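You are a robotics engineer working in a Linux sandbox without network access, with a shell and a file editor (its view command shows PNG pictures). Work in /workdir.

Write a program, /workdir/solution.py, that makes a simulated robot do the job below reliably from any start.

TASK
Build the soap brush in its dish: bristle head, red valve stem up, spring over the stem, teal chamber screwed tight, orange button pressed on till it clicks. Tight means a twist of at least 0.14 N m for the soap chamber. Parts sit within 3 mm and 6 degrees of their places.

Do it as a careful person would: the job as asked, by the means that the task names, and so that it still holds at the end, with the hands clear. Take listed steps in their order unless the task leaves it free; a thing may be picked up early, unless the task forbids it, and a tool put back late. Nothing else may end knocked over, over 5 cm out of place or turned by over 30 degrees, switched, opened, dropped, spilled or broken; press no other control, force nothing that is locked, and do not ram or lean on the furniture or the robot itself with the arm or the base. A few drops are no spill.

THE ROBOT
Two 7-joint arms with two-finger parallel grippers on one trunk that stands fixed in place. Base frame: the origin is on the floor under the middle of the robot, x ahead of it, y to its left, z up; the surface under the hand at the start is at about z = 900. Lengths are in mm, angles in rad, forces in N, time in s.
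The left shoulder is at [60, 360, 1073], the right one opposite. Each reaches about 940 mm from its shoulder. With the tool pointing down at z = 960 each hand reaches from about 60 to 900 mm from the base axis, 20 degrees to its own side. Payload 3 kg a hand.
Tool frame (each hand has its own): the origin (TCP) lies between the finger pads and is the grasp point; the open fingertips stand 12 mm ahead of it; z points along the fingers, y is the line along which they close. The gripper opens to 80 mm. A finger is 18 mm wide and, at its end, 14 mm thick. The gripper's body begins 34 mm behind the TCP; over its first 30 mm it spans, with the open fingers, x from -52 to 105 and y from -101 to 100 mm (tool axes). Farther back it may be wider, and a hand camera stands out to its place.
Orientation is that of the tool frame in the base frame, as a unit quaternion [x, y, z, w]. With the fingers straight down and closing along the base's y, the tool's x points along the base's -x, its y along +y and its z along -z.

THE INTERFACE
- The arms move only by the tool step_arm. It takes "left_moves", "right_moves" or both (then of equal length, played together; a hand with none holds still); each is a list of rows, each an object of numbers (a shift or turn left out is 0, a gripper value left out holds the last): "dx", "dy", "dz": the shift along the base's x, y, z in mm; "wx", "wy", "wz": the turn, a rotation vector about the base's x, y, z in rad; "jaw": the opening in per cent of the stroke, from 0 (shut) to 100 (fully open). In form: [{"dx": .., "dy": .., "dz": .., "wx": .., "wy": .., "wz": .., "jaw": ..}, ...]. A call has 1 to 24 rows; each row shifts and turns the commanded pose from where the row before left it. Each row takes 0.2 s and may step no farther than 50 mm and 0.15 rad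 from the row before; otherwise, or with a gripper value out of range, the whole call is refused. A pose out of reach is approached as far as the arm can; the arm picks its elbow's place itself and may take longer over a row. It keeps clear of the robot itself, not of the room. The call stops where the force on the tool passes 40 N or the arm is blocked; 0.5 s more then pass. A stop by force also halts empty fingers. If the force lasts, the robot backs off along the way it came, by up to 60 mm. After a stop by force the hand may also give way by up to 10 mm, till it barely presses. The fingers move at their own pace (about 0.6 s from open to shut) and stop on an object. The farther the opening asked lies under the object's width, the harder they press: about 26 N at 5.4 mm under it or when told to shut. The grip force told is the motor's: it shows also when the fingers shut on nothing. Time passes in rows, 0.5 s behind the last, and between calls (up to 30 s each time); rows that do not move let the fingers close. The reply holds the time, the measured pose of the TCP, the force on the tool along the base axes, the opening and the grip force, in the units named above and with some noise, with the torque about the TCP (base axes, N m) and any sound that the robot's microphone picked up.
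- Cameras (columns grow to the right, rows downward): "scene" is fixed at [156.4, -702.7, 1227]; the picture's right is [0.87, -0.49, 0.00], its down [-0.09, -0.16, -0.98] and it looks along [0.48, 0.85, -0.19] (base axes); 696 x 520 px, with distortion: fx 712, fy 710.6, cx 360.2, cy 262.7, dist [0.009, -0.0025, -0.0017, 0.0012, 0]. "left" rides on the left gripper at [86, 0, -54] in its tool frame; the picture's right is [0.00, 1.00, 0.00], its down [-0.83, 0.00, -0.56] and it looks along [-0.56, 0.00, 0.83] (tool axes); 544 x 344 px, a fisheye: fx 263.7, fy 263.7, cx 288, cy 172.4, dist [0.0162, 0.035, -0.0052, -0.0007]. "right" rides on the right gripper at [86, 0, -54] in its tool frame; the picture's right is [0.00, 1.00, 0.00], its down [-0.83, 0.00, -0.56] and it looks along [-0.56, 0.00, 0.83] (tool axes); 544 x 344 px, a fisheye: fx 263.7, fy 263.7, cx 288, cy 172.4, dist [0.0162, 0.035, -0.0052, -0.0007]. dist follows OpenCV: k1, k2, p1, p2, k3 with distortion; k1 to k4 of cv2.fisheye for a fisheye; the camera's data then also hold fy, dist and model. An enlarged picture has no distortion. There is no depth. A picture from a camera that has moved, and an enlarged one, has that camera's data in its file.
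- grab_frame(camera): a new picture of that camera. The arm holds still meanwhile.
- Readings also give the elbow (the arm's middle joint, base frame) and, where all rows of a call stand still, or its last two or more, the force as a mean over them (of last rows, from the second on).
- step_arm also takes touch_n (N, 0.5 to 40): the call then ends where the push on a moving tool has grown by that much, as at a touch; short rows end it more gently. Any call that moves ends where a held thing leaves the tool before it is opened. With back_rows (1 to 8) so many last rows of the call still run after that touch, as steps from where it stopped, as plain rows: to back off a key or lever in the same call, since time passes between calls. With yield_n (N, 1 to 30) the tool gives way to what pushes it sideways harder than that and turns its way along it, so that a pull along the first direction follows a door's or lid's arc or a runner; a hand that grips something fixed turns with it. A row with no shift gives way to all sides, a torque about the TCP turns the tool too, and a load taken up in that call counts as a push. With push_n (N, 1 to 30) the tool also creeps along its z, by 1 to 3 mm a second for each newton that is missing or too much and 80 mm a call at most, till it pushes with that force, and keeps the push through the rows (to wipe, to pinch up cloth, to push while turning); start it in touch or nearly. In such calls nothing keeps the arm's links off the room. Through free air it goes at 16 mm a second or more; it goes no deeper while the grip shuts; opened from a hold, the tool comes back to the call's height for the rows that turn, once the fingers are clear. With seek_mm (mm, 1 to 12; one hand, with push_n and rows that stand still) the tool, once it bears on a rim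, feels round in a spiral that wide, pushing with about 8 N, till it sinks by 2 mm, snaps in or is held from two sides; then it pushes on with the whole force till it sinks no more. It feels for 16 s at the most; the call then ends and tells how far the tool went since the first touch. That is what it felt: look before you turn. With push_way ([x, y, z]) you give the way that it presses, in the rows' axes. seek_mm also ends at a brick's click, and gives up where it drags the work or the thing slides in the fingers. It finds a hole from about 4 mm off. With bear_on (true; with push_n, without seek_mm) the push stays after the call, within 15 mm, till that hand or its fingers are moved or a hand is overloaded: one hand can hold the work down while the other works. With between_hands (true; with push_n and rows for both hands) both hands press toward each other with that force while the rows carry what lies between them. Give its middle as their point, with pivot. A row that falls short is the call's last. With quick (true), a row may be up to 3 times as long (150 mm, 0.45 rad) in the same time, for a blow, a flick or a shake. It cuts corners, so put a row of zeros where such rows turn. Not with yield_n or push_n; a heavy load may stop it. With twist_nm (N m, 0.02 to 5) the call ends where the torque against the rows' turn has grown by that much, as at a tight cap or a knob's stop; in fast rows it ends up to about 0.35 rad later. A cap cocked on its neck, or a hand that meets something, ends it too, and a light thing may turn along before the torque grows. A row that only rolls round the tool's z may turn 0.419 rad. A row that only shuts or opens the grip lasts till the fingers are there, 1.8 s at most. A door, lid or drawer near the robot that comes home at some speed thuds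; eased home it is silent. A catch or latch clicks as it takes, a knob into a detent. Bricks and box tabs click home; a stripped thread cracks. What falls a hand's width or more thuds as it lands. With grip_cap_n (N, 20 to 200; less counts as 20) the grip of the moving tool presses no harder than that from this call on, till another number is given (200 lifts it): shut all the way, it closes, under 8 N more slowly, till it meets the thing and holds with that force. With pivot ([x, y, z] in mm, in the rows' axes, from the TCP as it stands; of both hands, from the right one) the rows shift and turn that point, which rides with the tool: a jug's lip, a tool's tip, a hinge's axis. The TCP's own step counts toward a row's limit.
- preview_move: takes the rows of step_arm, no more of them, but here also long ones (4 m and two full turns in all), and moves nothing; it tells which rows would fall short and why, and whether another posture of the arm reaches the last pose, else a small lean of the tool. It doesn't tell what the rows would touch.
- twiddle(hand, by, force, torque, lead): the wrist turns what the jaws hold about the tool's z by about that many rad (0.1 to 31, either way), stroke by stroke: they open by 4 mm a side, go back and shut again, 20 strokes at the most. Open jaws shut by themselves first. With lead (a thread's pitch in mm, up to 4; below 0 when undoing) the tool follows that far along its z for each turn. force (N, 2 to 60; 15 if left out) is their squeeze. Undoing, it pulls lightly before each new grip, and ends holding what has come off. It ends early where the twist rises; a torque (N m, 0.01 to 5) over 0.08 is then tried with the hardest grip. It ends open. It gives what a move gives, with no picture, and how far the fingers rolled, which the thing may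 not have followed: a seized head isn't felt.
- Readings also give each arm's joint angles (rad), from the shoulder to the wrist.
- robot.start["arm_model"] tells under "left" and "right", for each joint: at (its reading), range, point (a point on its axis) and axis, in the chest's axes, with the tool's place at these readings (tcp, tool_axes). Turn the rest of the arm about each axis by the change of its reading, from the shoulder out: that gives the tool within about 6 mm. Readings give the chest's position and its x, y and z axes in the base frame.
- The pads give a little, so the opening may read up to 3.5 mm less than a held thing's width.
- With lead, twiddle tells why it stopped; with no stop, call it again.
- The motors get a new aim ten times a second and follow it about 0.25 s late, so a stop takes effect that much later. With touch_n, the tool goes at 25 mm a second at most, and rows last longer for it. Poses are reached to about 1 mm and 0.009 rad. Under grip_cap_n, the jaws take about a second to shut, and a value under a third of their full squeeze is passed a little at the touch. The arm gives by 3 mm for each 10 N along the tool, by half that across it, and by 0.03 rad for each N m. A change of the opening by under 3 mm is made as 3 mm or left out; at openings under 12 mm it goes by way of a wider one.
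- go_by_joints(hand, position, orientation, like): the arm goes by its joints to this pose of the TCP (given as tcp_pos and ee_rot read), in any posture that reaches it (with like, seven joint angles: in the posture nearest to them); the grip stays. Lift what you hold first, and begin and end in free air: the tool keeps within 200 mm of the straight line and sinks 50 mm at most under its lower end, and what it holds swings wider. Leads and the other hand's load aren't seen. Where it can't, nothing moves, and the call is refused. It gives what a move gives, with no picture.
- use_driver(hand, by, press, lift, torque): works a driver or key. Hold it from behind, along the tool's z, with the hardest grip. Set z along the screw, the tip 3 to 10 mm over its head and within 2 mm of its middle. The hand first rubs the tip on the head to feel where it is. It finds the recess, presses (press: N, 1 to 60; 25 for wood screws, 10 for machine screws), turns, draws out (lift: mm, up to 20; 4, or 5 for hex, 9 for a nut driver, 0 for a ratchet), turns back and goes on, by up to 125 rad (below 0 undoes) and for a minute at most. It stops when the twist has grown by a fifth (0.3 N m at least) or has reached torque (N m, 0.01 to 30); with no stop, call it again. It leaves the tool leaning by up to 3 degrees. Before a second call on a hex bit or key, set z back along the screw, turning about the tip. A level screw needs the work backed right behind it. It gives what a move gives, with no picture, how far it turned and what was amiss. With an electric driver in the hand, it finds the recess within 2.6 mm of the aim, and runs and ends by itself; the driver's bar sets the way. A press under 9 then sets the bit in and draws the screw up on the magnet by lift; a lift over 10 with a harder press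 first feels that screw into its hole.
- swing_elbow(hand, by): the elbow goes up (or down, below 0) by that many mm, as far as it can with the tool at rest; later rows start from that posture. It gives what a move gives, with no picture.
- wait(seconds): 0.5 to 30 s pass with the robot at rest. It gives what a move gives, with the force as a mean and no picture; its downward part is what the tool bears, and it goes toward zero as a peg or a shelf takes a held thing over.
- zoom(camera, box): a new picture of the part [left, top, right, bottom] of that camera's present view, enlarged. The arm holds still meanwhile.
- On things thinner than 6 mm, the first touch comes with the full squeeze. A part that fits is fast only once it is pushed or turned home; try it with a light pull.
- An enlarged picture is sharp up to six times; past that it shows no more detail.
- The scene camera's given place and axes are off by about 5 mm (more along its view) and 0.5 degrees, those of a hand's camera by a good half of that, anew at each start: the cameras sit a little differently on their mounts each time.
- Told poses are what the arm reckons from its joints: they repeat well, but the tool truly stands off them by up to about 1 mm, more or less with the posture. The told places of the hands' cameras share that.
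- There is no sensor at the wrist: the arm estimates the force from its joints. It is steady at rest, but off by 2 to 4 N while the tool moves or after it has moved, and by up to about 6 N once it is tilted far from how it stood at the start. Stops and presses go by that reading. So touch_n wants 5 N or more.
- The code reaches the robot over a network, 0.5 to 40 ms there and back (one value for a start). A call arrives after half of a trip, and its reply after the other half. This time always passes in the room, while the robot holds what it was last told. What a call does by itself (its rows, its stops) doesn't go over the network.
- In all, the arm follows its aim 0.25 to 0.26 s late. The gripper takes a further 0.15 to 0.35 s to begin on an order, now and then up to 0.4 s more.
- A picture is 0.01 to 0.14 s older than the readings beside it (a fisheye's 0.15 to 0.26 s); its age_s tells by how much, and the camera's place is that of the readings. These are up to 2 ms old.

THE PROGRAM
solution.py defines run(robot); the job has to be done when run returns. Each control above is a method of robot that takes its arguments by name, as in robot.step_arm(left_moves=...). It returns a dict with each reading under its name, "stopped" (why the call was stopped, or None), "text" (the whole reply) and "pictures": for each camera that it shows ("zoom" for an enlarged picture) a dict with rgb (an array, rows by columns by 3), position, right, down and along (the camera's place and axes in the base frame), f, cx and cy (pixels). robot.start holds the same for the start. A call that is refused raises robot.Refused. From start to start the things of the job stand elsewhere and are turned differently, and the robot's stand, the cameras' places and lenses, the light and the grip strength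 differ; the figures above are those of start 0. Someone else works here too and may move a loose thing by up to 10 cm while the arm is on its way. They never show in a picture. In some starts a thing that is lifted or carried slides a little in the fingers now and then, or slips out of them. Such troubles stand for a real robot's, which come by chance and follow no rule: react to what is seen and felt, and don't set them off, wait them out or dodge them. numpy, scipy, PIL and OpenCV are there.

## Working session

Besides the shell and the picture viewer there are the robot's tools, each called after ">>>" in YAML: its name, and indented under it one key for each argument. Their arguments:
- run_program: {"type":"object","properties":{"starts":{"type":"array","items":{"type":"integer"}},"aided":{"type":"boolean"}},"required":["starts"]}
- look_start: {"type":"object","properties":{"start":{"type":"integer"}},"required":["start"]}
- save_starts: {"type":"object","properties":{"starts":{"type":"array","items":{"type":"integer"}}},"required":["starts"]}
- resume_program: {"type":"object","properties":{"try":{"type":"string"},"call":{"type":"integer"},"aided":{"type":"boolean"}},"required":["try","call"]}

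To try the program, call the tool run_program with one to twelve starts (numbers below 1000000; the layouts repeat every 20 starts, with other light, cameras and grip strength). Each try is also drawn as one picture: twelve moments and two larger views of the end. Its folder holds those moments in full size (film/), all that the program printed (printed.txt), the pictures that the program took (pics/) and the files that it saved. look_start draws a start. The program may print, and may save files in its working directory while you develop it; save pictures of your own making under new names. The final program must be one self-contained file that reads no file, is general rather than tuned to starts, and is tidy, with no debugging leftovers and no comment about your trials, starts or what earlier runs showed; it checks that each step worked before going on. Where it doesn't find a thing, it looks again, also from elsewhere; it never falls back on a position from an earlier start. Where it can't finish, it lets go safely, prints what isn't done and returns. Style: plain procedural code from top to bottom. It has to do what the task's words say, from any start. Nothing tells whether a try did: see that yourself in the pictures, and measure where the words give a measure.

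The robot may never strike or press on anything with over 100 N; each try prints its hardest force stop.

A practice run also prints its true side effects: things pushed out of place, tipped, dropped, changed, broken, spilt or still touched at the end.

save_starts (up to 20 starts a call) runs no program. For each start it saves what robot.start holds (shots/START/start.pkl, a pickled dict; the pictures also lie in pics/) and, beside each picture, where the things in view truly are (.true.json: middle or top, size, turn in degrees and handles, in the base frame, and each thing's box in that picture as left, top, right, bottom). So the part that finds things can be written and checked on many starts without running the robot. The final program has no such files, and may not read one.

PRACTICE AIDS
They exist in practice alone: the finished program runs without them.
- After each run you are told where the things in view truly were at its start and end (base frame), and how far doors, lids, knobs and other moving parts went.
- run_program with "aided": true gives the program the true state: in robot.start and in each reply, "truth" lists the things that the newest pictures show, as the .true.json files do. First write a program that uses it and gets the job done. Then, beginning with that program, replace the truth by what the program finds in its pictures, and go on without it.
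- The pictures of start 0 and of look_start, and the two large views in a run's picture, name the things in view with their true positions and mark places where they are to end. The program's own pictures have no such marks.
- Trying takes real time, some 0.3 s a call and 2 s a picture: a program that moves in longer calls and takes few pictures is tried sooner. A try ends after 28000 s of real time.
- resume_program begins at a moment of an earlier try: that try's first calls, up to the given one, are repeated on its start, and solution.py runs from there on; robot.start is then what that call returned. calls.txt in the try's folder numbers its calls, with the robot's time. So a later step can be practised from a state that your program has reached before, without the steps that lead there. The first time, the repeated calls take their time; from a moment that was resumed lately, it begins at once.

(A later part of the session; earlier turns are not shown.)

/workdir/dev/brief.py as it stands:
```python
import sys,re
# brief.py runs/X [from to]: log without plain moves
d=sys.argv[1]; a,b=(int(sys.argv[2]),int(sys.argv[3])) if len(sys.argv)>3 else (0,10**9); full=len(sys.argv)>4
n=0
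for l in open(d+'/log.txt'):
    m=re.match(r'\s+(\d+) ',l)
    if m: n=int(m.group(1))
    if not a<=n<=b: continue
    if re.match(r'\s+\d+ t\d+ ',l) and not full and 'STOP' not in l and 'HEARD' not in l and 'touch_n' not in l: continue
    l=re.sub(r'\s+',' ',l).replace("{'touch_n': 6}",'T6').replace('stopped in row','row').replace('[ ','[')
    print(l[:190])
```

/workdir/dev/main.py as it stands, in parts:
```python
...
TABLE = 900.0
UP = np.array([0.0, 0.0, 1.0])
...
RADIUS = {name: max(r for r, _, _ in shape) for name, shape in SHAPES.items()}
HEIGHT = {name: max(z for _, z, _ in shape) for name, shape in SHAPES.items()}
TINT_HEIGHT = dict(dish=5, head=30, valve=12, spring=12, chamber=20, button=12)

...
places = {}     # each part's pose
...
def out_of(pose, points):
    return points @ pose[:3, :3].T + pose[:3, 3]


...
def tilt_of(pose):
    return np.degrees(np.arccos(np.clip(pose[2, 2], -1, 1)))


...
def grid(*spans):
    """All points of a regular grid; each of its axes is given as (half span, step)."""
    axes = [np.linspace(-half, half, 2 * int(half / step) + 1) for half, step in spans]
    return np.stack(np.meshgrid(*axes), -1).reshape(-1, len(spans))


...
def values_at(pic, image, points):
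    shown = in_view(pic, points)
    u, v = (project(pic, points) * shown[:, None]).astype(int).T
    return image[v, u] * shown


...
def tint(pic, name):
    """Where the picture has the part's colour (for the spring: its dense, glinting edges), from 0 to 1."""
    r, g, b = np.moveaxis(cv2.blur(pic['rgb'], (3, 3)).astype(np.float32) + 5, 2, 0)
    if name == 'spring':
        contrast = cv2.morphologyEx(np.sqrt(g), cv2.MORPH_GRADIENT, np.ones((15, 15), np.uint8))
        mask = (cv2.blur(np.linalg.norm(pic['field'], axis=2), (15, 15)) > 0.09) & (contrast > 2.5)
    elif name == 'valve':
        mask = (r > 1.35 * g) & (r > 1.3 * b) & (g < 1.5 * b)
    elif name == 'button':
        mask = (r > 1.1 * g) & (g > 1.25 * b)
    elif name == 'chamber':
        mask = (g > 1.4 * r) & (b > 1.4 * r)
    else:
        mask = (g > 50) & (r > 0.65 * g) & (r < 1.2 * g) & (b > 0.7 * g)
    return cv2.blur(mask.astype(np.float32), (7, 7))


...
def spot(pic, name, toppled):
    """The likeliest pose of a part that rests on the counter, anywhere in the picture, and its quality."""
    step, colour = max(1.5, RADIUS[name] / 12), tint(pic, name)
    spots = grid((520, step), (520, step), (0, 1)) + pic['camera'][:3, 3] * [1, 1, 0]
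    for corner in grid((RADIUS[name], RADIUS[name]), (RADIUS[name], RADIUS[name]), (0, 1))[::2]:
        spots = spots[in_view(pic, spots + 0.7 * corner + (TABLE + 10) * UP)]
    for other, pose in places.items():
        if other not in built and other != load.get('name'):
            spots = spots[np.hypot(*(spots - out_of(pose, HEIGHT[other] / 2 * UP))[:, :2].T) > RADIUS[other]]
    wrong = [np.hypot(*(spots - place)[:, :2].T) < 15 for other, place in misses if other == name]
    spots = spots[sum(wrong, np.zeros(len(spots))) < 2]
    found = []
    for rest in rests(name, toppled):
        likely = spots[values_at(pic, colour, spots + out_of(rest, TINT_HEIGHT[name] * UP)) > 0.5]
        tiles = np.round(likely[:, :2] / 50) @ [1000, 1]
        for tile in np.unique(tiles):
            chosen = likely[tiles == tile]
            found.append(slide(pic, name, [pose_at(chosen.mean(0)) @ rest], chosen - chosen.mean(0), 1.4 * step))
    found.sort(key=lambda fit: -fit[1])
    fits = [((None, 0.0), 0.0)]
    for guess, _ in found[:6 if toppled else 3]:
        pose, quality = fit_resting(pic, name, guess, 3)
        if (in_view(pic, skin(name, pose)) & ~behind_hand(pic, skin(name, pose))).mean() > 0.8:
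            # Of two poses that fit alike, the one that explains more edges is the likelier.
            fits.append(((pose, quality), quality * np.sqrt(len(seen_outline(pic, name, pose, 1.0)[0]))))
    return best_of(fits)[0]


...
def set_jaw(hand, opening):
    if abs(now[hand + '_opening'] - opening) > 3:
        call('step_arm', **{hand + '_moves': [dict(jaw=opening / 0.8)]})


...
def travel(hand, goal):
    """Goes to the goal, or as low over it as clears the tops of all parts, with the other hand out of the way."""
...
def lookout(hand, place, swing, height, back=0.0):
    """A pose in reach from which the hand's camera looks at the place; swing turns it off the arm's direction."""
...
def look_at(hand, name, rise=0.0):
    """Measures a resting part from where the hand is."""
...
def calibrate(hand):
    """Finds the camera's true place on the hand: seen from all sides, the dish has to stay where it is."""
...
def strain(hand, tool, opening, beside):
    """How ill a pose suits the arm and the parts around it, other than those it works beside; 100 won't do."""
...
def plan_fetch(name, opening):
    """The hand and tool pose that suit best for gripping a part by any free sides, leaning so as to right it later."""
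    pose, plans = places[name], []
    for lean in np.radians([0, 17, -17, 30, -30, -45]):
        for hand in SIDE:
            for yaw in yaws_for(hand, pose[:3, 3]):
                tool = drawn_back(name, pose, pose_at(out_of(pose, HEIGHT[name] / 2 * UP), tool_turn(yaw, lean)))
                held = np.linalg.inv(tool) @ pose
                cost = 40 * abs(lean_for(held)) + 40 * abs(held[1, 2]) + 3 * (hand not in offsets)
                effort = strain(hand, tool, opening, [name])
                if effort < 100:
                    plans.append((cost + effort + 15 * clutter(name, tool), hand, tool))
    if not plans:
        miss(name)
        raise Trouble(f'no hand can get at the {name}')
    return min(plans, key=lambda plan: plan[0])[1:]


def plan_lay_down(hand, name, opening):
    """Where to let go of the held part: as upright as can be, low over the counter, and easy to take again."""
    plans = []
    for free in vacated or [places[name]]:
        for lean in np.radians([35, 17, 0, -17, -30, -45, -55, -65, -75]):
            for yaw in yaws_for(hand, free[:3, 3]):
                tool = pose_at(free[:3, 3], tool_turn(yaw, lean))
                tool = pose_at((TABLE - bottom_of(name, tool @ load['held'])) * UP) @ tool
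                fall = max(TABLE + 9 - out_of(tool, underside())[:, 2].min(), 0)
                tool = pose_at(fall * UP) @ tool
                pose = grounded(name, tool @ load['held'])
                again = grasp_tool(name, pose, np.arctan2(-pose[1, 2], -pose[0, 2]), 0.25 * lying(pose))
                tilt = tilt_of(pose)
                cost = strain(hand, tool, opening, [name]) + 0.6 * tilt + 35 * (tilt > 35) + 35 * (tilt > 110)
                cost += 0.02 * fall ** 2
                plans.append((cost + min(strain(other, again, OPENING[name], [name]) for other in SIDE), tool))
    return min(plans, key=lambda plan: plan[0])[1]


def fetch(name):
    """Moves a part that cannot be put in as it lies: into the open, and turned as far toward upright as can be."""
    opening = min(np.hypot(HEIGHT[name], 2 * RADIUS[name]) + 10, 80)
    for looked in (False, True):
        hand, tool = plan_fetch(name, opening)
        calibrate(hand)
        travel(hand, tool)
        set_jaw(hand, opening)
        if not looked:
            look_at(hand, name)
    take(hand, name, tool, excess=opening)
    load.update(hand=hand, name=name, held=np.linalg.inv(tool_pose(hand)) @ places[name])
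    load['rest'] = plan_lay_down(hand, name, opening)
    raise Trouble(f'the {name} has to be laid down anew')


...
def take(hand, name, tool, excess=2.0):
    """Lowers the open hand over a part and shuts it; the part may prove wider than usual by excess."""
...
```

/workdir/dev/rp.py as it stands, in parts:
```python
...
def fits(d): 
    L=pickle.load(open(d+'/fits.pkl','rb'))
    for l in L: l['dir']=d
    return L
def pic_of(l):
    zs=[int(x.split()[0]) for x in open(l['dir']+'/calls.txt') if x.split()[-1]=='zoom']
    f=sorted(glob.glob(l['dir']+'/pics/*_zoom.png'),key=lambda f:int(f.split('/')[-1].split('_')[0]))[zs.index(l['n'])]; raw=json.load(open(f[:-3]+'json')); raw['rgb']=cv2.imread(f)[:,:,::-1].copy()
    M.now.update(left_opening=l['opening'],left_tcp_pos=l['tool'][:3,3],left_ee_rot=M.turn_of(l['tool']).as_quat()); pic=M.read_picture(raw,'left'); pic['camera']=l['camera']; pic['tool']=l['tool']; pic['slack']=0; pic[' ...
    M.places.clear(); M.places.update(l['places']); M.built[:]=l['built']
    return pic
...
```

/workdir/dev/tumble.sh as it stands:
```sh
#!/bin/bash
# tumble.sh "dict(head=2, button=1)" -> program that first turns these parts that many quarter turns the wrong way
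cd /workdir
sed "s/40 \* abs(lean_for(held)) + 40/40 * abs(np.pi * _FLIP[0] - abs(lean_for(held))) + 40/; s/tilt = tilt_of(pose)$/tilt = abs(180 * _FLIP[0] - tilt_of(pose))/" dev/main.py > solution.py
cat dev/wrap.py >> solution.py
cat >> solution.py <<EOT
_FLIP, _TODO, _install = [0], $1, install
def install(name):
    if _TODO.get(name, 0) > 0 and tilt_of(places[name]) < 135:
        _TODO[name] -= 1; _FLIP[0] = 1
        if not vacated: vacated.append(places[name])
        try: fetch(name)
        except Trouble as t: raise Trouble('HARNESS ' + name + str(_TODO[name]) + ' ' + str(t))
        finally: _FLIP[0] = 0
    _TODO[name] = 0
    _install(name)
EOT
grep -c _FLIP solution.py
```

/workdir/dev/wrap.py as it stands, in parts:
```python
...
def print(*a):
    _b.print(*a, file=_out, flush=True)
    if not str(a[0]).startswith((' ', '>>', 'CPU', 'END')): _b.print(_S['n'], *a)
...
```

```bash
cd /workdir && python3 dev/brief.py runs/034_start14 15 100 | cut -c1-190; echo; python3 dev/brief.py runs/034_start14 84 96 full | cut -c1-190; echo;  python3 dev/brief.py runs/034_start5 24 100 | cut -c1-170
```

```text
 16 fit_resting head q1.07 [412.8 92.0 900.0 t0.0] true [413 92 900-946 t0] 0.1s 
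 18 t32 r n12 T6 [413.1 92.5 923.2] yaw172 lean45.0 o79.9 F[3.1 -0.4 -1.6] Tz0.11 
Trouble: HARNESS head1 the head has to be laid down anew. 
>> free_hands 
 23 t47 r n17 T6 [410.5 92.8 933.4] yaw-23 lean35.0 o52.3 F[2.6 2.8 -2. ] Tz-0.23 
>> review 
 27 fit_resting dish q0.96 [560.1 -164.9 900.0 t0.0] true [560 -165 900-916 t0] 0.1s 
 28 fit_askew head q0.11 [543.1 -164.1 915.1 t18.5] true [368 82 891-964 t129] 2.5s 
>> search 
 31 spot head q1.72 [367.0 81.7 941.9 t129.0] true [368 82 891-964 t129] 5.9s 
>> fetch head 
 35 fit_resting dish q1.11 [560.7 -165.6 903.7 t0.0] true [560 -165 900-916 t0] 0.5s 
 37 fit_resting dish q1.13 [558.9 -165.6 903.7 t0.0] true [560 -165 900-916 t0] 0.6s 
 39 fit_resting dish q1.09 [558.8 -163.8 903.7 t0.0] true [560 -165 900-916 t0] 0.4s 
 41 fit_resting head q1.17 [367.9 83.3 941.9 t129.0] true [368 82 891-964 t129] 0.2s 
 43 t90 l n11 T6 [367.7 82.4 929.2] yaw-74 lean30.0 o79.9 F[-0.4 -3. 0.6] Tz0.01 
Trouble: HARNESS head0 the head has to be laid down anew. 
>> free_hands 
 47 t102 l n18 T6 [412. 91.1 925.4] yaw-37 lean17.0 o52.8 F[0.2 0. 3.9] Tz-0.02 
>> review 
 52 fit_resting dish q1.15 [560.0 -164.5 900.0 t0.0] true [560 -165 900-916 t0] 0.1s 
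 53 fit_askew head q0.07 [556.3 -152.2 909.4 t25.4] true [412 91 900-946 t180] 3.5s 
>> search 
 56 spot head q1.72 [412.0 92.3 946.0 t180.0] true [412 91 900-946 t180] 5.4s 
>> pick head 
>> fetch head 
 60 fit_resting head q0.00 [412.0 92.3 946.0 t180.0] true [412 91 900-946 t180] 0.0s 
Trouble: the head is not where it was seen. 
>> free_hands 
>> review 
 62 fit_resting dish q0.96 [560.2 -165.3 900.0 t0.0] true [560 -165 900-916 t0] 0.1s 
 63 fit_askew head q0.10 [543.4 -164.0 914.2 t18.5] true [412 91 900-946 t180] 3.0s 
>> search 
 65 spot head q1.74 [411.4 90.3 946.0 t180.0] true [412 91 900-946 t180] 6.9s 
>> pick head 
>> fetch head 
 68 fit_resting head q0.00 [411.4 90.3 946.0 t180.0] true [412 91 900-946 t180] 0.0s 
Trouble: the head is not where it was seen. 
>> free_hands 
>> review 
 71 fit_resting dish q1.05 [559.5 -164.4 900.0 t0.0] true [560 -165 900-916 t0] 0.1s 
 72 fit_askew head q0.07 [551.9 -155.7 910.3 t19.1] true [412 91 900-946 t180] 3.2s 
>> search 
 88 spot head q0.84 [73.0 62.0 946.0 t180.0] true [412 91 900-946 t180] 2.8s 
>> pick head 
>> fetch head 
 90 fit_resting head q0.00 [73.0 62.0 946.0 t180.0] true [412 91 900-946 t180] 0.0s 
Trouble: the head is not where it was seen. 
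>> free_hands 
>> review 
 93 fit_resting dish q1.04 [559.7 -164.4 900.0 t0.0] true [560 -165 900-916 t0] 0.1s 
 94 fit_askew head q0.06 [551.4 -154.8 910.2 t11.7] true [412 91 900-946 t180] 3.3s 
>> search 
 95 t296 l n23 [111.8 142.6 1126.2] yaw-84 lean0.3 o79.9 F[3.7 -0.6 1.3] Tz0.19 STOP row 21 (left hand): the arm was blocked (forearm on something outside); the commanded pose is now the mea
Trouble: the left hand did not get there (row 21 (left hand): the arm was blocked (forearm on something outside); the commanded pose is now the measured one). 
>> free_hands 
>> review 
 97 fit_resting dish q1.03 [560.0 -164.1 900.0 t0.0] true [560 -165 900-916 t0] 0.1s 
 98 fit_askew head q0.07 [551.9 -155.3 910.7 t18.9] true [412 91 900-946 t180] 2.9s 
>> search 
 99 t309 l n23 [114.6 141.5 1124.6] yaw-84 lean0.6 o79.9 F[0.3 0.5 0.4] Tz0.09 STOP row 21 (left hand): the arm was blocked (forearm on something outside); the commanded pose is now the meas
Trouble: the left hand did not get there (row 21 (left hand): the arm was blocked (forearm on something outside); the commanded pose is now the measured one). 
>> free_hands 
>> review 

 88 spot head q0.84 [73.0 62.0 946.0 t180.0] true [412 91 900-946 t180] 2.8s 
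>> pick head 
>> fetch head 
 89 t281 l n15 [72.4 57. 981.4] yaw-88 lean45.0 o79.9 F[1.4 -2.6 0.8] Tz0.25 
 90 fit_resting head q0.00 [73.0 62.0 946.0 t180.0] true [412 91 900-946 t180] 0.0s 
Trouble: the head is not where it was seen. 
>> free_hands 
>> review 
 91 t283 l n8 [73.1 56.8 981.2] yaw-88 lean0.1 o79.9 F[-0.1 0.9 0. ] Tz0.01 
 92 t288 l n20 [559.1 -164.7 999.3] yaw-47 lean0.2 o79.9 F[-2.5 0.4 1.5] Tz-0.04 
 93 fit_resting dish q1.04 [559.7 -164.4 900.0 t0.0] true [560 -165 900-916 t0] 0.1s 
 94 fit_askew head q0.06 [551.4 -154.8 910.2 t11.7] true [412 91 900-946 t180] 3.3s 
>> search 
 95 t296 l n23 [111.8 142.6 1126.2] yaw-84 lean0.3 o79.9 F[3.7 -0.6 1.3] Tz0.19 STOP row 21 (left hand): the arm was blocked (forearm on something outside); the commanded pose is now the mea
Trouble: the left hand did not get there (row 21 (left hand): the arm was blocked (forearm on something outside); the commanded pose is now the measured one). 
>> free_hands 
>> review 
 96 t301 l n21 [560.4 -165.5 1001.1] yaw-47 lean0.3 o79.9 F[-1. -1.5 2. ] Tz-0.09 

 26 t61 r n17 T6 [615.3 -84.7 936. ] yaw86 lean35.0 o52.8 F[-2.5 -0.4 -0.1] Tz-0.16 
>> review 
 30 fit_resting dish q0.94 [391.5 20.6 900.0 t0.0] true [392 21 900-916 t0] 0.1s 
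 31 fit_askew head q0.12 [386.0 7.2 914.0 t25.7] true [607 -116 882-972 t129] 2.9s 
>> search 
 34 spot head q0.96 [607.2 -116.7 941.9 t129.0] true [607 -116 882-972 t129] 5.6s 
>> fetch head 
 36 fit_resting head q1.20 [606.8 -116.6 941.9 t129.0] true [607 -116 882-972 t129] 0.2s 
 38 t88 r n10 T6 [604.3 -115.6 932.1] yaw161 lean30.0 o79.6 F[-0.8 1.3 0.6] Tz0.11 
Trouble: HARNESS head0 the head has to be laid down anew. 
>> free_hands 
 42 t101 r n17 T6 [615.9 -83.4 933.5] yaw41 lean0.3 o61.6 F[0.2 -0.1 0.8] Tz0.07 STOP row 17 (right 
>> review 
 46 fit_resting dish q0.92 [391.4 20.5 900.0 t0.0] true [392 21 900-916 t0] 0.1s 
 47 fit_askew head q0.12 [385.4 7.1 914.1 t24.9] true [607 -88 883-972 t129] 3.3s 
>> search 
 50 spot head q1.56 [607.5 -87.8 941.9 t129.0] true [607 -88 883-972 t129] 5.8s 
>> pick head 
>> fetch head 
 52 fit_resting head q1.65 [607.5 -87.9 941.9 t129.0] true [607 -88 883-972 t129] 0.2s 
 54 t128 r n11 T6 [607. -87.6 927.8] yaw115 lean30.0 o79.6 F[0.6 1.4 0.7] Tz0.11 
Trouble: the head has to be laid down anew. 
>> free_hands 
 58 t139 r n17 T6 [615.4 -84.6 935.3] yaw86 lean34.8 o52.4 F[-3.1 -0.6 -0.8] Tz-0.16 
>> review 
 62 fit_resting dish q0.91 [391.5 20.9 900.0 t0.0] true [392 21 900-916 t0] 0.1s 
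 63 fit_askew head q0.13 [385.0 6.6 915.1 t24.6] true [612 -50 883-972 t129] 2.6s 
>> search 
 66 spot head q1.64 [612.1 -50.1 941.9 t129.0] true [612 -50 883-972 t129] 7.6s 
>> pick head 
>> fetch head 
 68 fit_resting head q1.59 [612.1 -49.9 941.9 t129.0] true [612 -50 883-972 t129] 0.2s 
 70 t167 r n11 T6 [612.3 -49.7 928.2] yaw88 lean29.8 o80.0 F[1.6 1.7 -0.4] Tz0.04 
Trouble: the head has to be laid down anew. 
>> free_hands 
 74 t178 r n17 T6 [615.2 -84.2 931.5] yaw41 lean17.2 o54.8 F[-0.2 0.1 2.7] Tz0.14 
>> review 
 78 fit_resting dish q0.92 [391.6 20.9 900.0 t0.0] true [392 21 900-916 t0] 0.1s 
 79 fit_askew head q0.12 [385.0 7.0 915.3 t24.6] true [616 -83 887-968 t92] 2.4s 
>> search 
 82 spot head q1.18 [616.2 -83.3 927.9 t90.0] true [616 -83 887-968 t92] 6.2s 
>> pick head 
 85 fit_resting dish q1.03 [393.4 22.1 894.3 t0.0] true [392 21 900-916 t0] 0.4s 
 87 fit_resting dish q0.99 [392.9 19.3 894.4 t0.0] true [392 21 900-916 t0] 0.5s 
 89 fit_resting dish q1.05 [390.4 19.0 894.3 t0.0] true [392 21 900-916 t0] 0.5s 
 92 fit_resting head q0.77 [616.3 -83.3 927.9 t90.0] true [616 -83 887-968 t92] 0.6s 
 94 t221 l n11 T6 [623.7 -75. 928.5] yaw-130 lean29.9 o74.0 F[0. 0.4 0.5] Tz0.02 
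>> put head 
 99 fit_held head q1.00 [334.3 5.5 966.1 t0.2] true [334 6 965-1013 t2] held [-29.6 0.3 17.5] guess [-29.6 -0. 17.2] 0.0s 
 99 fit_near dish q1.09 [392.0 21.1 900.0 t0.0] true [392 21 900-916 t0] 0.1s 
```

```bash
cd /workdir && python3 dev/rp.py runs/034_start14 31 41 56 60f 65 88 runs/034_start5 52 82
```

```text
(no output)
```

View /tmp/a.png

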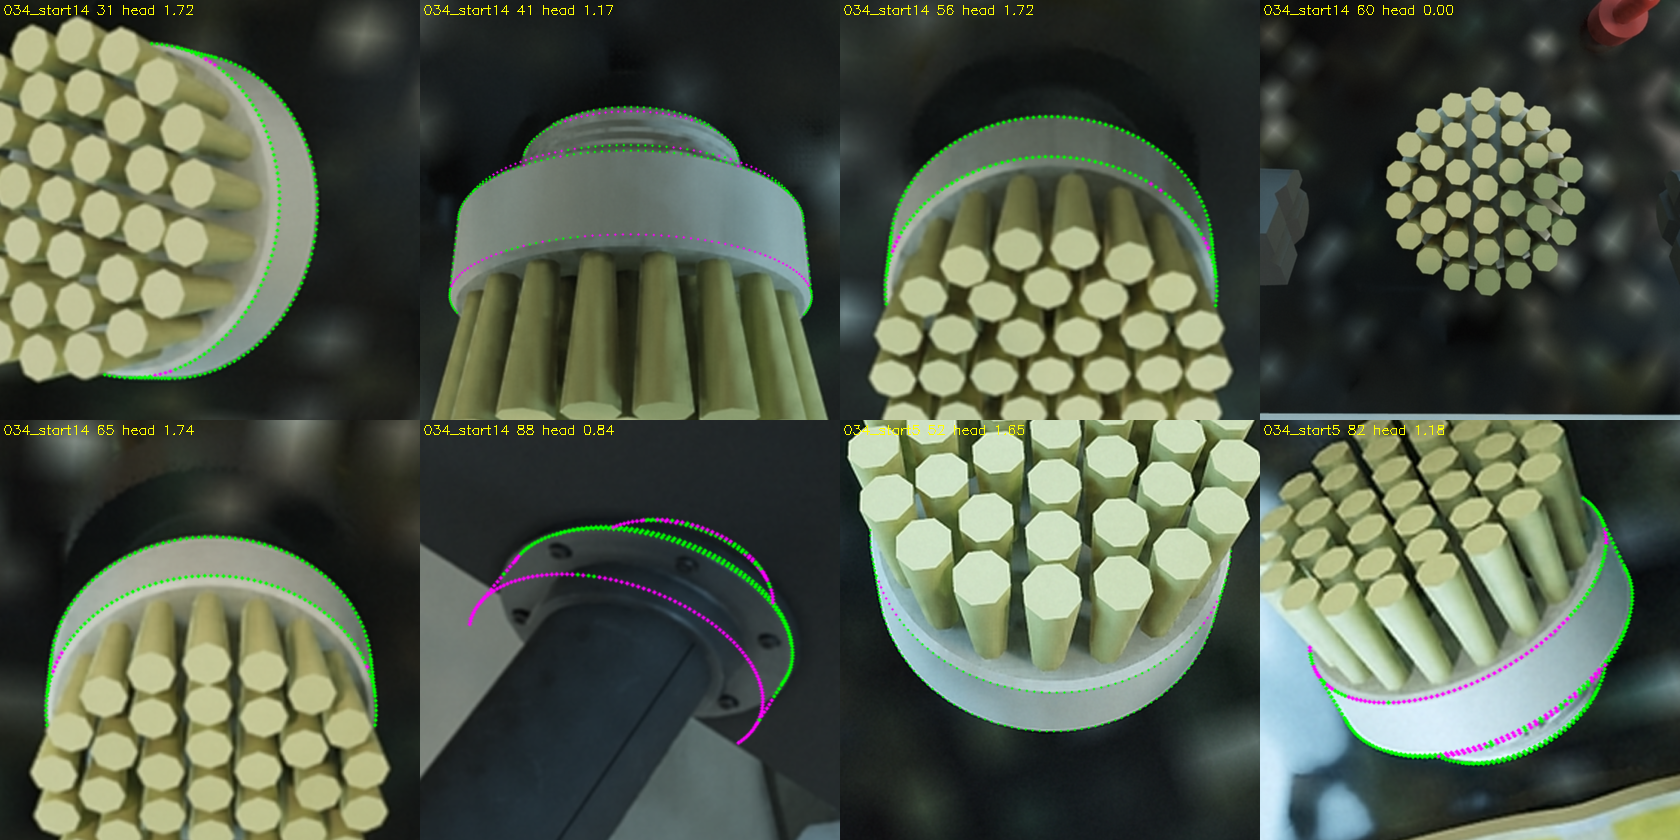

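```bash
cd /workdir && python3 - <<'E'
s=open('dev/main.py').read()
s=s.replace("TINT_HEIGHT = dict(dish=5, head=30, valve=12, spring=12, chamber=20, button=12)","TINT_HEIGHT = dict(dish=5, head=30, bristles=4, valve=12, spring=12, chamber=20, button=12)")
s=s.replace('''    elif name == 'chamber':
        mask = (g > 1.4 * r) & (b > 1.4 * r)
''','''    elif name == 'chamber':
        mask = (g > 1.4 * r) & (b > 1.4 * r)
    elif name == 'bristles':
        mask = cv2.dilate(np.uint8((g > 50) & (r < 1.25 * g) & (r > 1.1 * b) & (g > 1.1 * b)), np.ones((5, 5)))
''')
s=s.replace('''    step, colour = max(1.5, RADIUS[name] / 12), tint(pic, name)
    spots = grid((520, step), (520, step), (0, 1)) + pic['camera'][:3, 3] * [1, 1, 0]
''','''    step, colours = max(1.5, RADIUS[name] / 12), {kind: tint(pic, kind) for kind in (name, 'bristles')}
    spots = grid((520, step), (520, step), (0, 1)) + pic['camera'][:3, 3] * [1, 1, 0]
    spots = spots[spots[:, 0] > 180]
''')
s=s.replace('''        likely = spots[values_at(pic, colour, spots + out_of(rest, TINT_HEIGHT[name] * UP)) > 0.5]
''','''        kind = 'bristles' if name == 'head' and tilt_of(rest) > 45 else name
        likely = spots[values_at(pic, colours[kind], spots + out_of(rest, TINT_HEIGHT[kind] * UP)) > 0.5]
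''')
s=s.replace("for lean in np.radians([0, 17, -17, 30, -30, -45]):","for lean in np.radians([0, 17, -17, 30, -30, -45, -60]):")
s=s.replace("for lean in np.radians([35, 17, 0, -17, -30, -45, -55, -65, -75]):","for lean in np.radians([35, 30, 22, 15, 8, 0, -8, -15, -22, -30, -38, -45, -52, -60, -68, -75]):")
s=s.replace('''                cost = strain(hand, tool, opening, [name]) + 0.6 * tilt + 35 * (tilt > 35) + 35 * (tilt > 110)
                cost += 0.02 * fall ** 2
''','''                cost = 0.6 * tilt if tilt < 35 else 45 + min(1.5 * abs(tilt - 90), 50)
                cost += strain(hand, tool, opening, [name]) + 0.02 * fall ** 2
''')
s=s.replace('''    """Where to let go of the held part: as upright as can be, low over the counter, and easy to take again."""''','''    """Where to let go of the held part: upright or else level, low over the counter, and easy to take again."""''')
s=s.replace('''    for looked in (False, True):
        hand, tool = plan_fetch(name, opening)
        calibrate(hand)
        travel(hand, tool)
        set_jaw(hand, opening)
        if not looked:
            look_at(hand, name)
    take(hand, name, tool, excess=opening)
''','''    hand, _ = plan_fetch(name, opening)
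    calibrate(hand)
    swing = (0, -1.4, 0.9)[sum(other == name for other, _ in barred) % 3]
    travel(hand, lookout(hand, places[name][:3, 3], swing, TABLE + 110))
    look_at(hand, name)
    hand, tool = plan_fetch(name, opening)
    travel(hand, tool)
    set_jaw(hand, opening)
    take(hand, name, tool, excess=opening)
''')
open('dev/main.py','w').write(s)
E
cat > /tmp/t.py <<'E'
import sys; sys.path.insert(0,'dev')
from rp import *
import time
for d,ns in (('runs/034_start14',(31,56,65,88)),('runs/034_start5',(34,50,66,82)),('runs/033_start5',(34,35,36,37,38,40,43,44,55,64,82))):
    L=fits(d)
    for l in L:
        if l['n'] in ns and l['f']=='spot' and l['name']=='head':
            pic=pic_of(l); t=time.time(); p,q=M.spot(pic,'head',True)
            print(d,l['n'],'was %.2f'%l['q'],None if p is None else (M.out_of(p,23*M.UP),M.tilt_of(p).round()),'%.2f'%q,l['truth']['bristle head']['centre'],'%.1fs'%(time.time()-t))
E
python3 /tmp/t.py
```

```text
runs/034_start14 31 was 1.72 (array([367.01,  81.72, 927.47]), np.float64(129.0)) 1.72 [368.0, 82.0, 927.0] 3.2s
runs/034_start14 56 was 1.72 (array([412.  ,  92.27, 923.  ]), np.float64(180.0)) 1.72 [412.0, 91.0, 923.0] 3.4s
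runs/034_start14 65 was 1.74 (array([411.44,  90.29, 923.  ]), np.float64(180.0)) 1.74 [412.0, 91.0, 923.0] 4.3s
runs/034_start14 88 was 0.84 (array([249.92, 103.29, 927.9 ]), np.float64(90.0)) 0.04 [412.0, 91.0, 923.0] 0.3s
runs/034_start5 34 was 0.96 (array([ 607.21, -116.7 ,  927.47]), np.float64(129.0)) 0.96 [607.0, -116.0, 927.0] 5.5s
runs/034_start5 50 was 1.56 (array([607.46, -87.83, 927.47]), np.float64(129.0)) 1.56 [607.0, -88.0, 927.0] 4.5s
runs/034_start5 66 was 1.64 (array([612.11, -50.12, 927.47]), np.float64(129.0)) 1.64 [612.0, -50.0, 927.0] 5.0s
runs/034_start5 82 was 1.18 (array([616.25, -83.27, 927.9 ]), np.float64(90.0)) 1.18 [616.0, -83.0, 927.0] 5.3s
runs/033_start5 34 was 0.65 (array([619.7 , -97.37, 927.9 ]), np.float64(90.0)) 0.65 [620.0, -97.0, 927.0] 5.2s
runs/033_start5 35 was 0.65 (array([ 617.59, -135.25,  923.  ]), np.float64(0.0)) 0.19 [620.0, -97.0, 927.0] 1.2s
runs/033_start5 36 was 0.58 (array([615.22, -94.84, 927.47]), np.float64(129.0)) 0.31 [620.0, -97.0, 927.0] 4.9s
runs/033_start5 37 was 0.57 (array([920.17, -29.97, 923.  ]), np.float64(0.0)) 0.33 [620.0, -97.0, 927.0] 6.1s
runs/033_start5 38 was 0.52 (array([670.86, -23.27, 927.47]), np.float64(129.0)) 0.24 [620.0, -97.0, 927.0] 4.9s
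runs/033_start5 40 was 0.66 (array([619.75, -97.45, 927.9 ]), np.float64(90.0)) 0.66 [620.0, -97.0, 927.0] 6.9s
runs/033_start5 43 was 0.51 (array([708.56,  41.66, 927.9 ]), np.float64(90.0)) 0.30 [620.0, -97.0, 927.0] 4.3s
runs/033_start5 44 was 0.67 (array([ 437.7 , -175.54,  923.  ]), np.float64(0.0)) 0.15 [620.0, -97.0, 927.0] 1.7s
runs/033_start5 55 was 0.96 (array([ 470.78, -184.12,  927.47]), np.float64(129.0)) 0.06 [620.0, -97.0, 927.0] 2.1s
runs/033_start5 64 was 0.94 (array([ 453.82, -172.24,  927.47]), np.float64(129.0)) 0.07 [620.0, -97.0, 927.0] 1.6s
runs/033_start5 82 was 0.80 (array([616.68, -97.16, 927.9 ]), np.float64(90.0)) 0.80 [620.0, -97.0, 927.0] 2.7s
```

```bash
cd /workdir && dev/tumble.sh "dict(head=2,chamber=1,button=1,valve=1,spring=1)"
```

```text
5
```

>>> run_program:
  starts: [14,18,9]
  aided: true

```text
start 14: the program ran to its end; ended at 595 s after 289 calls; force stops 0; side effects: none; picture: runs/035_start14/film.png
truly, at the start (base frame, mm): brush dish middle [560.0, -165.0, 908.0], turned -47.0 degrees; bristle head middle [413.0, 92.0, 923.0], turned -18.0 degrees; brush valve middle [462.0, 33.0, 922.0], turned 74.0 degrees; valve spring middle [529.0, -35.0, 912.0], turned 128.0 degrees; soap chamber middle [625.0, -44.0, 926.0], turned -22.0 degrees; push button middle [476.0, -71.0, 912.0], turned 75.0 degrees; kitchen scale tare button middle [584.0, 118.0, 919.0], slid to -0.0 (shut 0.0, open 2.0); kitchen scale middle [601.0, 219.0, 909.0], turned -42.0 degrees; dish cloth middle [755.0, 16.0, 904.0], its own corners [[621.0, 16.0, 903.0], [755.0, -118.0, 904.0], [886.0, 18.0, 903.0], [755.0, 146.0, 903.0]], 100% lying open; kitchen roll middle [750.0, 424.0, 1024.0], turned -45.0 degrees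; milk jug middle [799.0, 269.0, 950.0], turned -135.0 degrees; blender speed dial middle [861.0, 111.0, 985.0], turned to 0.0 degrees (shut 0.0, open 120.0)
truly, at the end (base frame, mm): brush dish middle [561.0, -165.0, 908.0], turned -49.0 degrees; bristle head middle [561.0, -164.0, 928.0], turned -58.0 degrees; brush valve middle [561.0, -163.0, 961.0], turned 162.0 degrees; valve spring middle [561.0, -163.0, 969.0], turned 85.0 degrees; soap chamber middle [561.0, -164.0, 965.0], turned -44.0 degrees; push button middle [561.0, -164.0, 998.0], turned 41.0 degrees; dish cloth middle [755.0, 16.0, 904.0], its own corners [[621.0, 16.0, 903.0], [755.0, -118.0, 904.0], [886.0, 18.0, 903.0], [755.0, 146.0, 903.0]], 100% lying open; kitchen scale tare button middle [584.0, 118.0, 919.0], slid to -0.0 (shut 0.0, open 2.0); mug of coffee middle [902.0, -138.0, 947.0], turned -75.0 degrees; kitchen roll middle [750.0, 424.0, 1024.0], turned -45.0 degrees; blender speed dial middle [861.0, 111.0, 985.0], turned to 0.0 degrees (shut 0.0, open 120.0); kitchen scale middle [601.0, 219.0, 909.0], turned -42.0 degrees
truly, parts that move: kitchen scale tare button slides from 0 (shut) to 2 (open) mm: -0 at the start, -0 to -0 on the way, -0 at the end; blender speed dial turns from 0 (shut) to 120 (open) degrees: 0 at the start, 0 to 0 on the way, 0 at the end; dial turns from 0 (shut) to 355 (open) degrees: 0 at the start, 0 to 0 on the way, 0 at the end; left crockery cupboard door turns from 0 (shut) to 100 (open) degrees: 0 at the start, 0 to 0 on the way, 0 at the end
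19 Trouble: HARNESS head1 the head has to be laid down anew.
41 Trouble: HARNESS head0 the head has to be laid down anew.
57 Trouble: the head has to be laid down anew.
102 Trouble: HARNESS valve0 the valve has to be laid down anew.
139 Trouble: HARNESS spring0 the spring has to be laid down anew.
177 Trouble: HARNESS chamber0 the chamber has to be laid down anew.
253 Trouble: HARNESS button0 the button has to be laid down anew.
288 The brush is built.

start 18: the program ran to its end; ended at 1880 s after 474 calls; force stops 0; side effects: sb head on the floor; picture: runs/035_start18/film.png
truly, at the start (base frame, mm): brush dish middle [694.0, 104.0, 908.0], turned -109.0 degrees; bristle head middle [795.0, 221.0, 923.0], turned 129.0 degrees; brush valve middle [608.0, -2.0, 922.0], turned 123.0 degrees; valve spring middle [817.0, -25.0, 912.0], turned 108.0 degrees; soap chamber middle [765.0, -101.0, 926.0], turned 58.0 degrees; push button middle [671.0, -2.0, 912.0], turned 86.0 degrees; kitchen scale tare button middle [897.0, 70.0, 919.0], slid to -0.0 (shut 0.0, open 2.0); dish cloth middle [945.0, -123.0, 904.0], its own corners [[850.0, -28.0, 903.0], [851.0, -217.0, 904.0], [1039.0, -214.0, 903.0], [1037.0, -31.0, 903.0]], 100% lying open; mug of coffee middle [940.0, -335.0, 947.0], turned -120.0 degrees
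truly, at the end (base frame, mm): brush dish middle [694.0, 104.0, 908.0], turned -109.0 degrees; bristle head middle [1.0, -361.0, 23.0], turned 36.0 degrees; brush valve middle [608.0, -2.0, 922.0], turned 123.0 degrees; valve spring middle [817.0, -25.0, 912.0], turned 108.0 degrees; soap chamber middle [765.0, -101.0, 926.0], turned 58.0 degrees; push button middle [671.0, -2.0, 912.0], turned 86.0 degrees; kitchen scale tare button middle [897.0, 70.0, 919.0], slid to -0.0 (shut 0.0, open 2.0)
truly, parts that move: kitchen scale tare button slides from 0 (shut) to 2 (open) mm: -0 at the start, -0 to -0 on the way, -0 at the end; blender speed dial turns from 0 (shut) to 120 (open) degrees: 0 at the start, 0 to 0 on the way, 0 at the end
67 Trouble: HARNESS head1 the head is not where it was seen.
100 Trouble: HARNESS head0 the head has to be laid down anew.
167 Trouble: cannot see the head.
229 Trouble: cannot see the head.
290 Trouble: cannot see the head.
352 Trouble: cannot see the head.
413 Trouble: cannot see the head.
474 Trouble: cannot see the head.
474 Not done: head not in place, valve not in place, spring not in place, chamber not in place, button not in place, chamber not tight, button not clicked.

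start 9: the program ran to its end; ended at 931 s after 570 calls; force stops 0; side effects: sb chamber on the floor; picture: runs/035_start9/film.png
truly, at the start (base frame, mm): brush dish middle [598.0, 73.0, 908.0], turned -81.0 degrees; bristle head middle [593.0, 185.0, 923.0], turned 57.0 degrees; brush valve middle [712.0, -33.0, 922.0], turned -178.0 degrees; valve spring middle [526.0, -5.0, 912.0], turned -4.0 degrees; soap chamber middle [585.0, -74.0, 926.0], turned -42.0 degrees; push button middle [708.0, 60.0, 912.0], turned 174.0 degrees; kitchen scale tare button middle [797.0, 70.0, 919.0], slid to -0.0 (shut 0.0, open 2.0); mug of coffee middle [840.0, -335.0, 947.0], turned -120.0 degrees; dish cloth middle [845.0, -123.0, 904.0], its own corners [[750.0, -28.0, 903.0], [751.0, -217.0, 904.0], [939.0, -214.0, 903.0], [937.0, -31.0, 903.0]], 100% lying open; kitchen scale middle [880.0, 130.0, 909.0], turned -87.0 degrees
truly, at the end (base frame, mm): brush dish middle [598.0, 73.0, 908.0], turned -81.0 degrees; bristle head middle [599.0, 73.0, 928.0], turned -91.0 degrees; brush valve middle [600.0, 73.0, 961.0], turned -82.0 degrees; valve spring middle [600.0, 73.0, 969.0], turned -173.0 degrees; soap chamber middle [-934.0, -1719.0, 26.0], turned -76.0 degrees; push button middle [708.0, 60.0, 912.0], turned 174.0 degrees; kitchen scale tare button middle [797.0, 70.0, 919.0], slid to -0.0 (shut 0.0, open 2.0); kitchen scale middle [880.0, 130.0, 909.0], turned -87.0 degrees
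truly, parts that move: kitchen scale tare button slides from 0 (shut) to 2 (open) mm: -0 at the start, -0 to -0 on the way, -0 at the end; blender speed dial turns from 0 (shut) to 120 (open) degrees: 0 at the start, 0 to 0 on the way, 0 at the end; dial turns from 0 (shut) to 355 (open) degrees: 0 at the start, 0 to 0 on the way, 0 at the end; left crockery cupboard door turns from 0 (shut) to 100 (open) degrees: 0 at the start, 0 to 0 on the way, 0 at the end
22 Trouble: HARNESS head1 the fingers did not close on the head.
40 Trouble: HARNESS head0 the head has to be laid down anew.
77 Trouble: HARNESS valve0 the valve has to be laid down anew.
110 Trouble: HARNESS spring0 the spring has to be laid down anew.
154 Trouble: HARNESS chamber0 the chamber has to be laid down anew.
179 Trouble: the chamber slipped out of the fingers.
245 Trouble: cannot see the chamber.
310 Trouble: cannot see the chamber.
375 Trouble: cannot see the chamber.
440 Trouble: cannot see the chamber.
505 Trouble: cannot see the chamber.
570 Trouble: cannot see the chamber.
570 Not done: chamber not in place, button not in place, chamber not tight, button not clicked.
```

```bash
cd /workdir && python3 dev/brief.py runs/035_start18 0 125 | cut -c1-150 | head -70; echo;  python3 dev/brief.py runs/035_start9 8 60 | cut -c1-150; python3 dev/brief.py runs/035_start9 145 190 full| cut -c1-170
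```

```text
>> search 
 3 spot valve q1.18 [606.6 -2.2 896.6 t0.0] true [608 -2 900-944 t0] 0.1s 
 3 spot button q1.09 [669.2 -1.9 896.3 t0.0] true [671 -2 900-923 t0] 0.1s 
 6 spot dish q0.78 [692.2 103.8 897.1 t0.0] true [694 104 900-916 t0] 0.4s 
 6 spot head q0.53 [776.6 -110.9 892.0 t0.0] true [795 221 900-946 t0] 0.7s 
 6 spot spring q1.21 [820.8 -26.8 893.5 t0.0] true [817 -25 900-924 t0] 0.7s 
 6 spot chamber q1.05 [763.3 -102.1 896.0 t0.0] true [765 -101 900-952 t0] 0.3s 
 23 spot dish q0.68 [693.6 101.9 896.8 t0.0] true [694 104 900-916 t0] 0.3s 
 34 spot dish q0.72 [692.2 104.3 898.0 t0.0] true [694 104 900-916 t0] 0.6s 
 36 spot head q0.53 [1043.6 -281.1 903.1 t0.0] true [795 221 900-946 t0] 7.9s 
 46 spot head q0.67 [522.6 40.4 930.0 t129.0] true [795 221 900-946 t0] 9.5s 
 49 spot dish q0.77 [695.9 105.0 897.8 t0.0] true [694 104 900-916 t0] 0.5s 
>> fetch head 
 61 fit_resting dish q0.80 [693.9 102.4 897.7 t0.0] true [694 104 900-916 t0] 0.6s 
 63 fit_resting dish q0.95 [692.7 103.9 897.7 t0.0] true [694 104 900-916 t0] 0.5s 
 65 fit_resting dish q0.97 [694.1 105.0 898.2 t0.0] true [694 104 900-916 t0] 0.4s 
 67 fit_resting head q0.23 [522.8 49.4 941.9 t129.0] true [795 221 900-946 t0] 0.5s 
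Trouble: HARNESS head1 the head is not where it was seen. 
>> free_hands 
>> review 
 69 fit_resting dish q0.83 [693.9 103.4 900.0 t0.0] true [694 104 900-916 t0] 0.1s 
 70 fit_askew head q0.10 [684.4 99.8 905.0 t0.0] true [795 221 900-946 t0] 2.8s 
>> search 
 84 spot head q0.57 [367.2 137.3 941.9 t129.0] true [795 221 900-946 t0] 2.8s 
 95 spot head q1.00 [792.2 219.0 900.0 t0.0] true [795 221 900-946 t0] 5.4s 
>> fetch head 
 97 fit_resting head q0.94 [794.7 220.2 900.0 t0.0] true [795 221 900-946 t0] 0.1s 
 99 t317 l n12 T6 [794.9 220.5 922.5] yaw-116 lean44.9 o79.9 F[0.9 -1.1 2. ] Tz0.07 
Trouble: HARNESS head0 the head has to be laid down anew. 
>> free_hands 
 103 t331 l n17 T6 [539.2 46.3 932.4] yaw27 lean35.0 o52.8 F[-1.3 -2.4 -0.5] Tz0.11 
 104 t332 l n1 [539.2 46.3 932.4] yaw27 lean35.0 o73.9 F[-1.3 -2.2 -0.2] Tz0.1 HEARD thud 
>> review 
 107 fit_resting dish q0.90 [694.2 103.5 900.0 t0.0] true [694 104 900-916 t0] 0.1s 
 108 fit_askew head q0.10 [683.9 99.9 905.0 t0.0] true [1 -361 0-46 t0] 3.1s 
>> search 
 123 spot head q0.57 [373.2 137.0 941.9 t129.0] true [1 -361 0-46 t0] 2.8s 

 9 spot dish q0.87 [599.6 70.2 902.7 t0.0] true [598 73 900-916 t0] 0.6s 
>> fetch head 
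 12 fit_resting dish q0.93 [600.0 72.9 900.1 t0.0] true [598 73 900-916 t0] 0.5s 
 14 fit_resting dish q0.93 [598.5 75.2 900.1 t0.0] true [598 73 900-916 t0] 0.5s 
 16 fit_resting dish q1.03 [596.3 74.5 899.9 t0.0] true [598 73 900-916 t0] 0.5s 
 18 fit_resting head q1.14 [593.2 184.9 900.0 t0.0] true [593 185 900-946 t0] 0.1s 
 21 t48 l n12 T6 [593. 184.4 923.2] yaw-138 lean44.9 o80.0 F[2.9 1.7 2.7] Tz-0.06 
Trouble: HARNESS head1 the fingers did not close on the head. 
>> free_hands 
>> review 
 26 fit_resting dish q0.84 [599.2 76.3 902.6 t0.0] true [598 73 900-916 t0] 0.5s 
 28 fit_resting dish q1.06 [601.2 72.9 902.4 t0.0] true [598 73 900-916 t0] 0.4s 
 30 fit_resting dish q0.97 [598.5 70.4 902.3 t0.0] true [598 73 900-916 t0] 0.6s 
 31 fit_resting dish q0.95 [598.2 73.5 900.0 t0.0] true [598 73 900-916 t0] 0.1s 
 32 fit_askew head q0.05 [606.4 69.2 900.5 t24.8] true [690 195 900-946 t0] 2.8s 
>> search 
 35 spot head q0.88 [690.9 195.5 900.0 t0.0] true [690 195 900-946 t0] 5.0s 
>> fetch head 
 37 fit_resting head q1.08 [690.1 194.7 900.0 t0.0] true [690 195 900-946 t0] 0.1s 
 39 t90 l n12 T6 [689.7 193.4 924.1] yaw-134 lean45.1 o80.0 F[2.9 -0.3 2.1] Tz0.08 
Trouble: HARNESS head0 the head has to be laid down anew. 
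>> free_hands 
 43 t104 l n17 T6 [594.3 186.7 932.3] yaw-18 lean34.8 o52.4 F[0.5 0.1 -0.2] Tz-0.07 
>> review 
 48 fit_resting dish q0.97 [598.1 73.2 900.0 t0.0] true [598 73 900-916 t0] 0.1s 
 49 fit_askew head q0.07 [586.9 78.8 910.7 t12.7] true [593 187 894-961 t92] 3.2s 
>> search 
 52 spot head q0.86 [592.8 187.9 927.9 t90.0] true [593 187 894-961 t92] 4.5s 
>> pick head 
 55 fit_resting head q0.75 [593.0 186.6 926.5 t90.0] true [593 187 894-961 t92] 0.7s 
 57 t132 l n11 T6 [582.8 190. 927.5] yaw-18 lean30.3 o74.0 F[-0.4 -0.8 -0.7] Tz-0.12 
>> put head 
 145 t312 l n4 [593.1 69. 1010. ] yaw-148 lean68.4 o24.0 F[2. 1. 1.6] Tz-0.28 
 146 fit_askew spring q0.87 [600.0 72.9 957.0 t0.0] true [600 73 957-981 t180] 0.1s 
>> fetch chamber 
 147 t315 l n3 [593. 69.3 1030. ] yaw-148 lean68.4 o24.0 F[1.7 0.3 0.6] Tz-0.21 
 148 t318 l n11 [592.7 69. 1029.6] yaw-148 lean0.4 o24.0 F[1.2 -1.1 0. ] Tz-0.12 
 149 t321 l n16 [589. -71.8 1030.2] yaw-39 lean0.4 o24.0 F[-1.5 -0.7 0.3] Tz-0.19 
 150 fit_resting chamber q1.18 [585.3 -73.8 900.0 t0.0] true [585 -74 900-952 t0] 0.1s 
 151 t327 l n22 [582.5 -74.4 1012.4] yaw-190 lean45.1 o24.0 F[0.7 -0.9 0.1] Tz-0.26 
 152 t328 l n1 [583.3 -74.1 1012.4] yaw-190 lean45.1 o80.0 F[-0.8 -0.6 0.6] Tz-0.2 
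 153 t332 l n17 T6 [583. -73.9 926.8] yaw-190 lean45.1 o80.0 F[0.2 -0.8 1.2] Tz-0.04 
 154 t334 l n1 [582.8 -73.8 926.9] yaw-190 lean45.1 o50.8 F[0.1 -0.8 0.3] Tz-0.07 
Trouble: HARNESS chamber0 the chamber has to be laid down anew. 
>> free_hands 
 155 t340 l n6 [582.8 -74.2 1029. ] yaw-190 lean45.1 o50.8 F[0.6 0.3 -1. ] Tz-0.32 
 156 t345 l n24 [594.5 184.5 1029. ] yaw-18 lean35.1 o50.8 F[1. 0.6 -0.2] Tz-0.26 
 157 t346 l n2 [594.6 184.8 1028.9] yaw-18 lean35.0 o50.8 F[-0.4 -1.4 -0.2] Tz-0.03 
 158 t351 l n24 T6 [594.8 185.3 936. ] yaw-18 lean34.8 o50.8 F[1.9 0.4 0.3] Tz-0.22 
 159 t352 l n1 T6 [594.6 185.2 932.2] yaw-18 lean34.7 o50.8 F[-0.8 3. 0.2] Tz-0.27 STOP row 1 (left h 
 160 t353 l n1 [594.6 185.2 932.2] yaw-18 lean34.7 o71.6 F[-0.7 3. 0.3] Tz-0.27 
 161 t355 l n5 [594.9 185. 1011.3] yaw-18 lean34.8 o71.6 F[1.2 0.8 -0.1] Tz-0.34 
 163 t356 l n3 [594.8 185.5 1020.8] yaw-18 lean34.9 o71.6 F[0.3 -0.3 -0.4] Tz-0.16 
>> review 
 164 t358 l n7 [597.8 72.6 1020.8] yaw-28 lean0.3 o71.6 F[-0.4 -0.8 0.1] Tz-0.01 
 165 fit_resting dish q1.11 [598.9 72.2 900.0 t0.0] true [598 73 900-916 t0] 0.1s 
 166 fit_askew head q1.02 [599.5 73.0 905.0 t0.0] true [599 73 905-951 t0] 0.2s 
 167 fit_askew valve q0.83 [600.1 72.9 939.0 t0.0] true [600 73 939-983 t0] 0.1s 
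 168 fit_askew spring q1.03 [600.1 72.7 957.0 t0.0] true [600 73 957-981 t180] 0.2s 
 169 fit_askew chamber q0.00 [608.9 76.5 945.0 t0.0] true [594 186 890-962 t90] 2.7s 
>> search 
 170 t363 l n1 [597.6 72.9 1020.8] yaw-28 lean0.3 o79.6 F[-0.5 0.3 -0.4] Tz0.04 
 171 t365 l n10 [490.2 218.5 1139.7] yaw-18 lean0.3 o79.6 F[-0.3 -0.5 -0.7] Tz0.02 
 172 spot chamber q0.92 [594.7 186.3 926.0 t90.0] true [594 186 890-962 t90] 3.3s 
>> pick chamber 
 173 t372 l n8 [592.1 187.2 1011.2] yaw-16 lean22.1 o79.6 F[-0.9 1.1 1.4] Tz-0.21 
 174 t373 l n1 [592.1 187.2 1011.1] yaw-16 lean22.1 o71.6 F[-0.7 1. 1.6] Tz-0.2 
 175 fit_resting chamber q1.02 [593.9 185.8 926.0 t90.0] true [594 186 890-962 t90] 0.3s 
 176 t374 l n3 [591.1 186.5 1011.2] yaw-16 lean22.1 o71.6 F[1.2 -0.4 0.4] Tz-0.15 
 177 t379 l n18 T6 [591. 186.7 926.9] yaw-16 lean22.2 o71.6 F[-0.2 -0.3 0.2] Tz0.07 
 178 t380 l n1 [590.9 186.4 926.6] yaw-16 lean22.2 o50.8 F[-0.1 -0.9 0.7] Tz0.09 
>> put chamber 
 179 t382 l n6 [591.1 187. 1030.3] yaw-16 lean21.8 o30.8 F[-0.2 0.9 -1.1] Tz-0.27 STOP row 5 (left hand): the held thing left the tool; the commanded pose is now the meas
Trouble: the chamber slipped out of the fingers. 
>> free_hands 
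>> review 
 180 t383 l n6 [598.9 72.7 1011.5] yaw-28 lean0.0 o0.0 F[-2.6 1.4 1.2] Tz-0.13 HEARD thud, thud 
 181 fit_resting dish q1.10 [598.4 73.2 900.0 t0.0] true [598 73 900-916 t0] 0.1s 
 182 fit_askew head q1.00 [599.1 73.5 905.0 t0.0] true [599 73 905-951 t0] 0.2s 
 183 fit_askew valve q0.81 [599.6 73.3 939.0 t0.0] true [600 73 939-983 t0] 0.1s 
 184 fit_askew spring q1.00 [599.6 73.0 957.0 t0.0] true [600 73 957-981 t180] 0.1s 
 185 fit_askew chamber q0.00 [607.4 71.8 945.0 t0.0] true [-811 -845 -6-58 t90] 2.1s 
>> search 
 186 t388 l n1 [598.9 72.8 1011.5] yaw-28 lean0.0 o79.6 F[-2.6 1.4 1.1] Tz-0.14 
 187 t390 l n10 [489.3 219.8 1140.6] yaw-18 lean0.2 o79.6 F[-0.4 1. -0.3] Tz-0.02 
```

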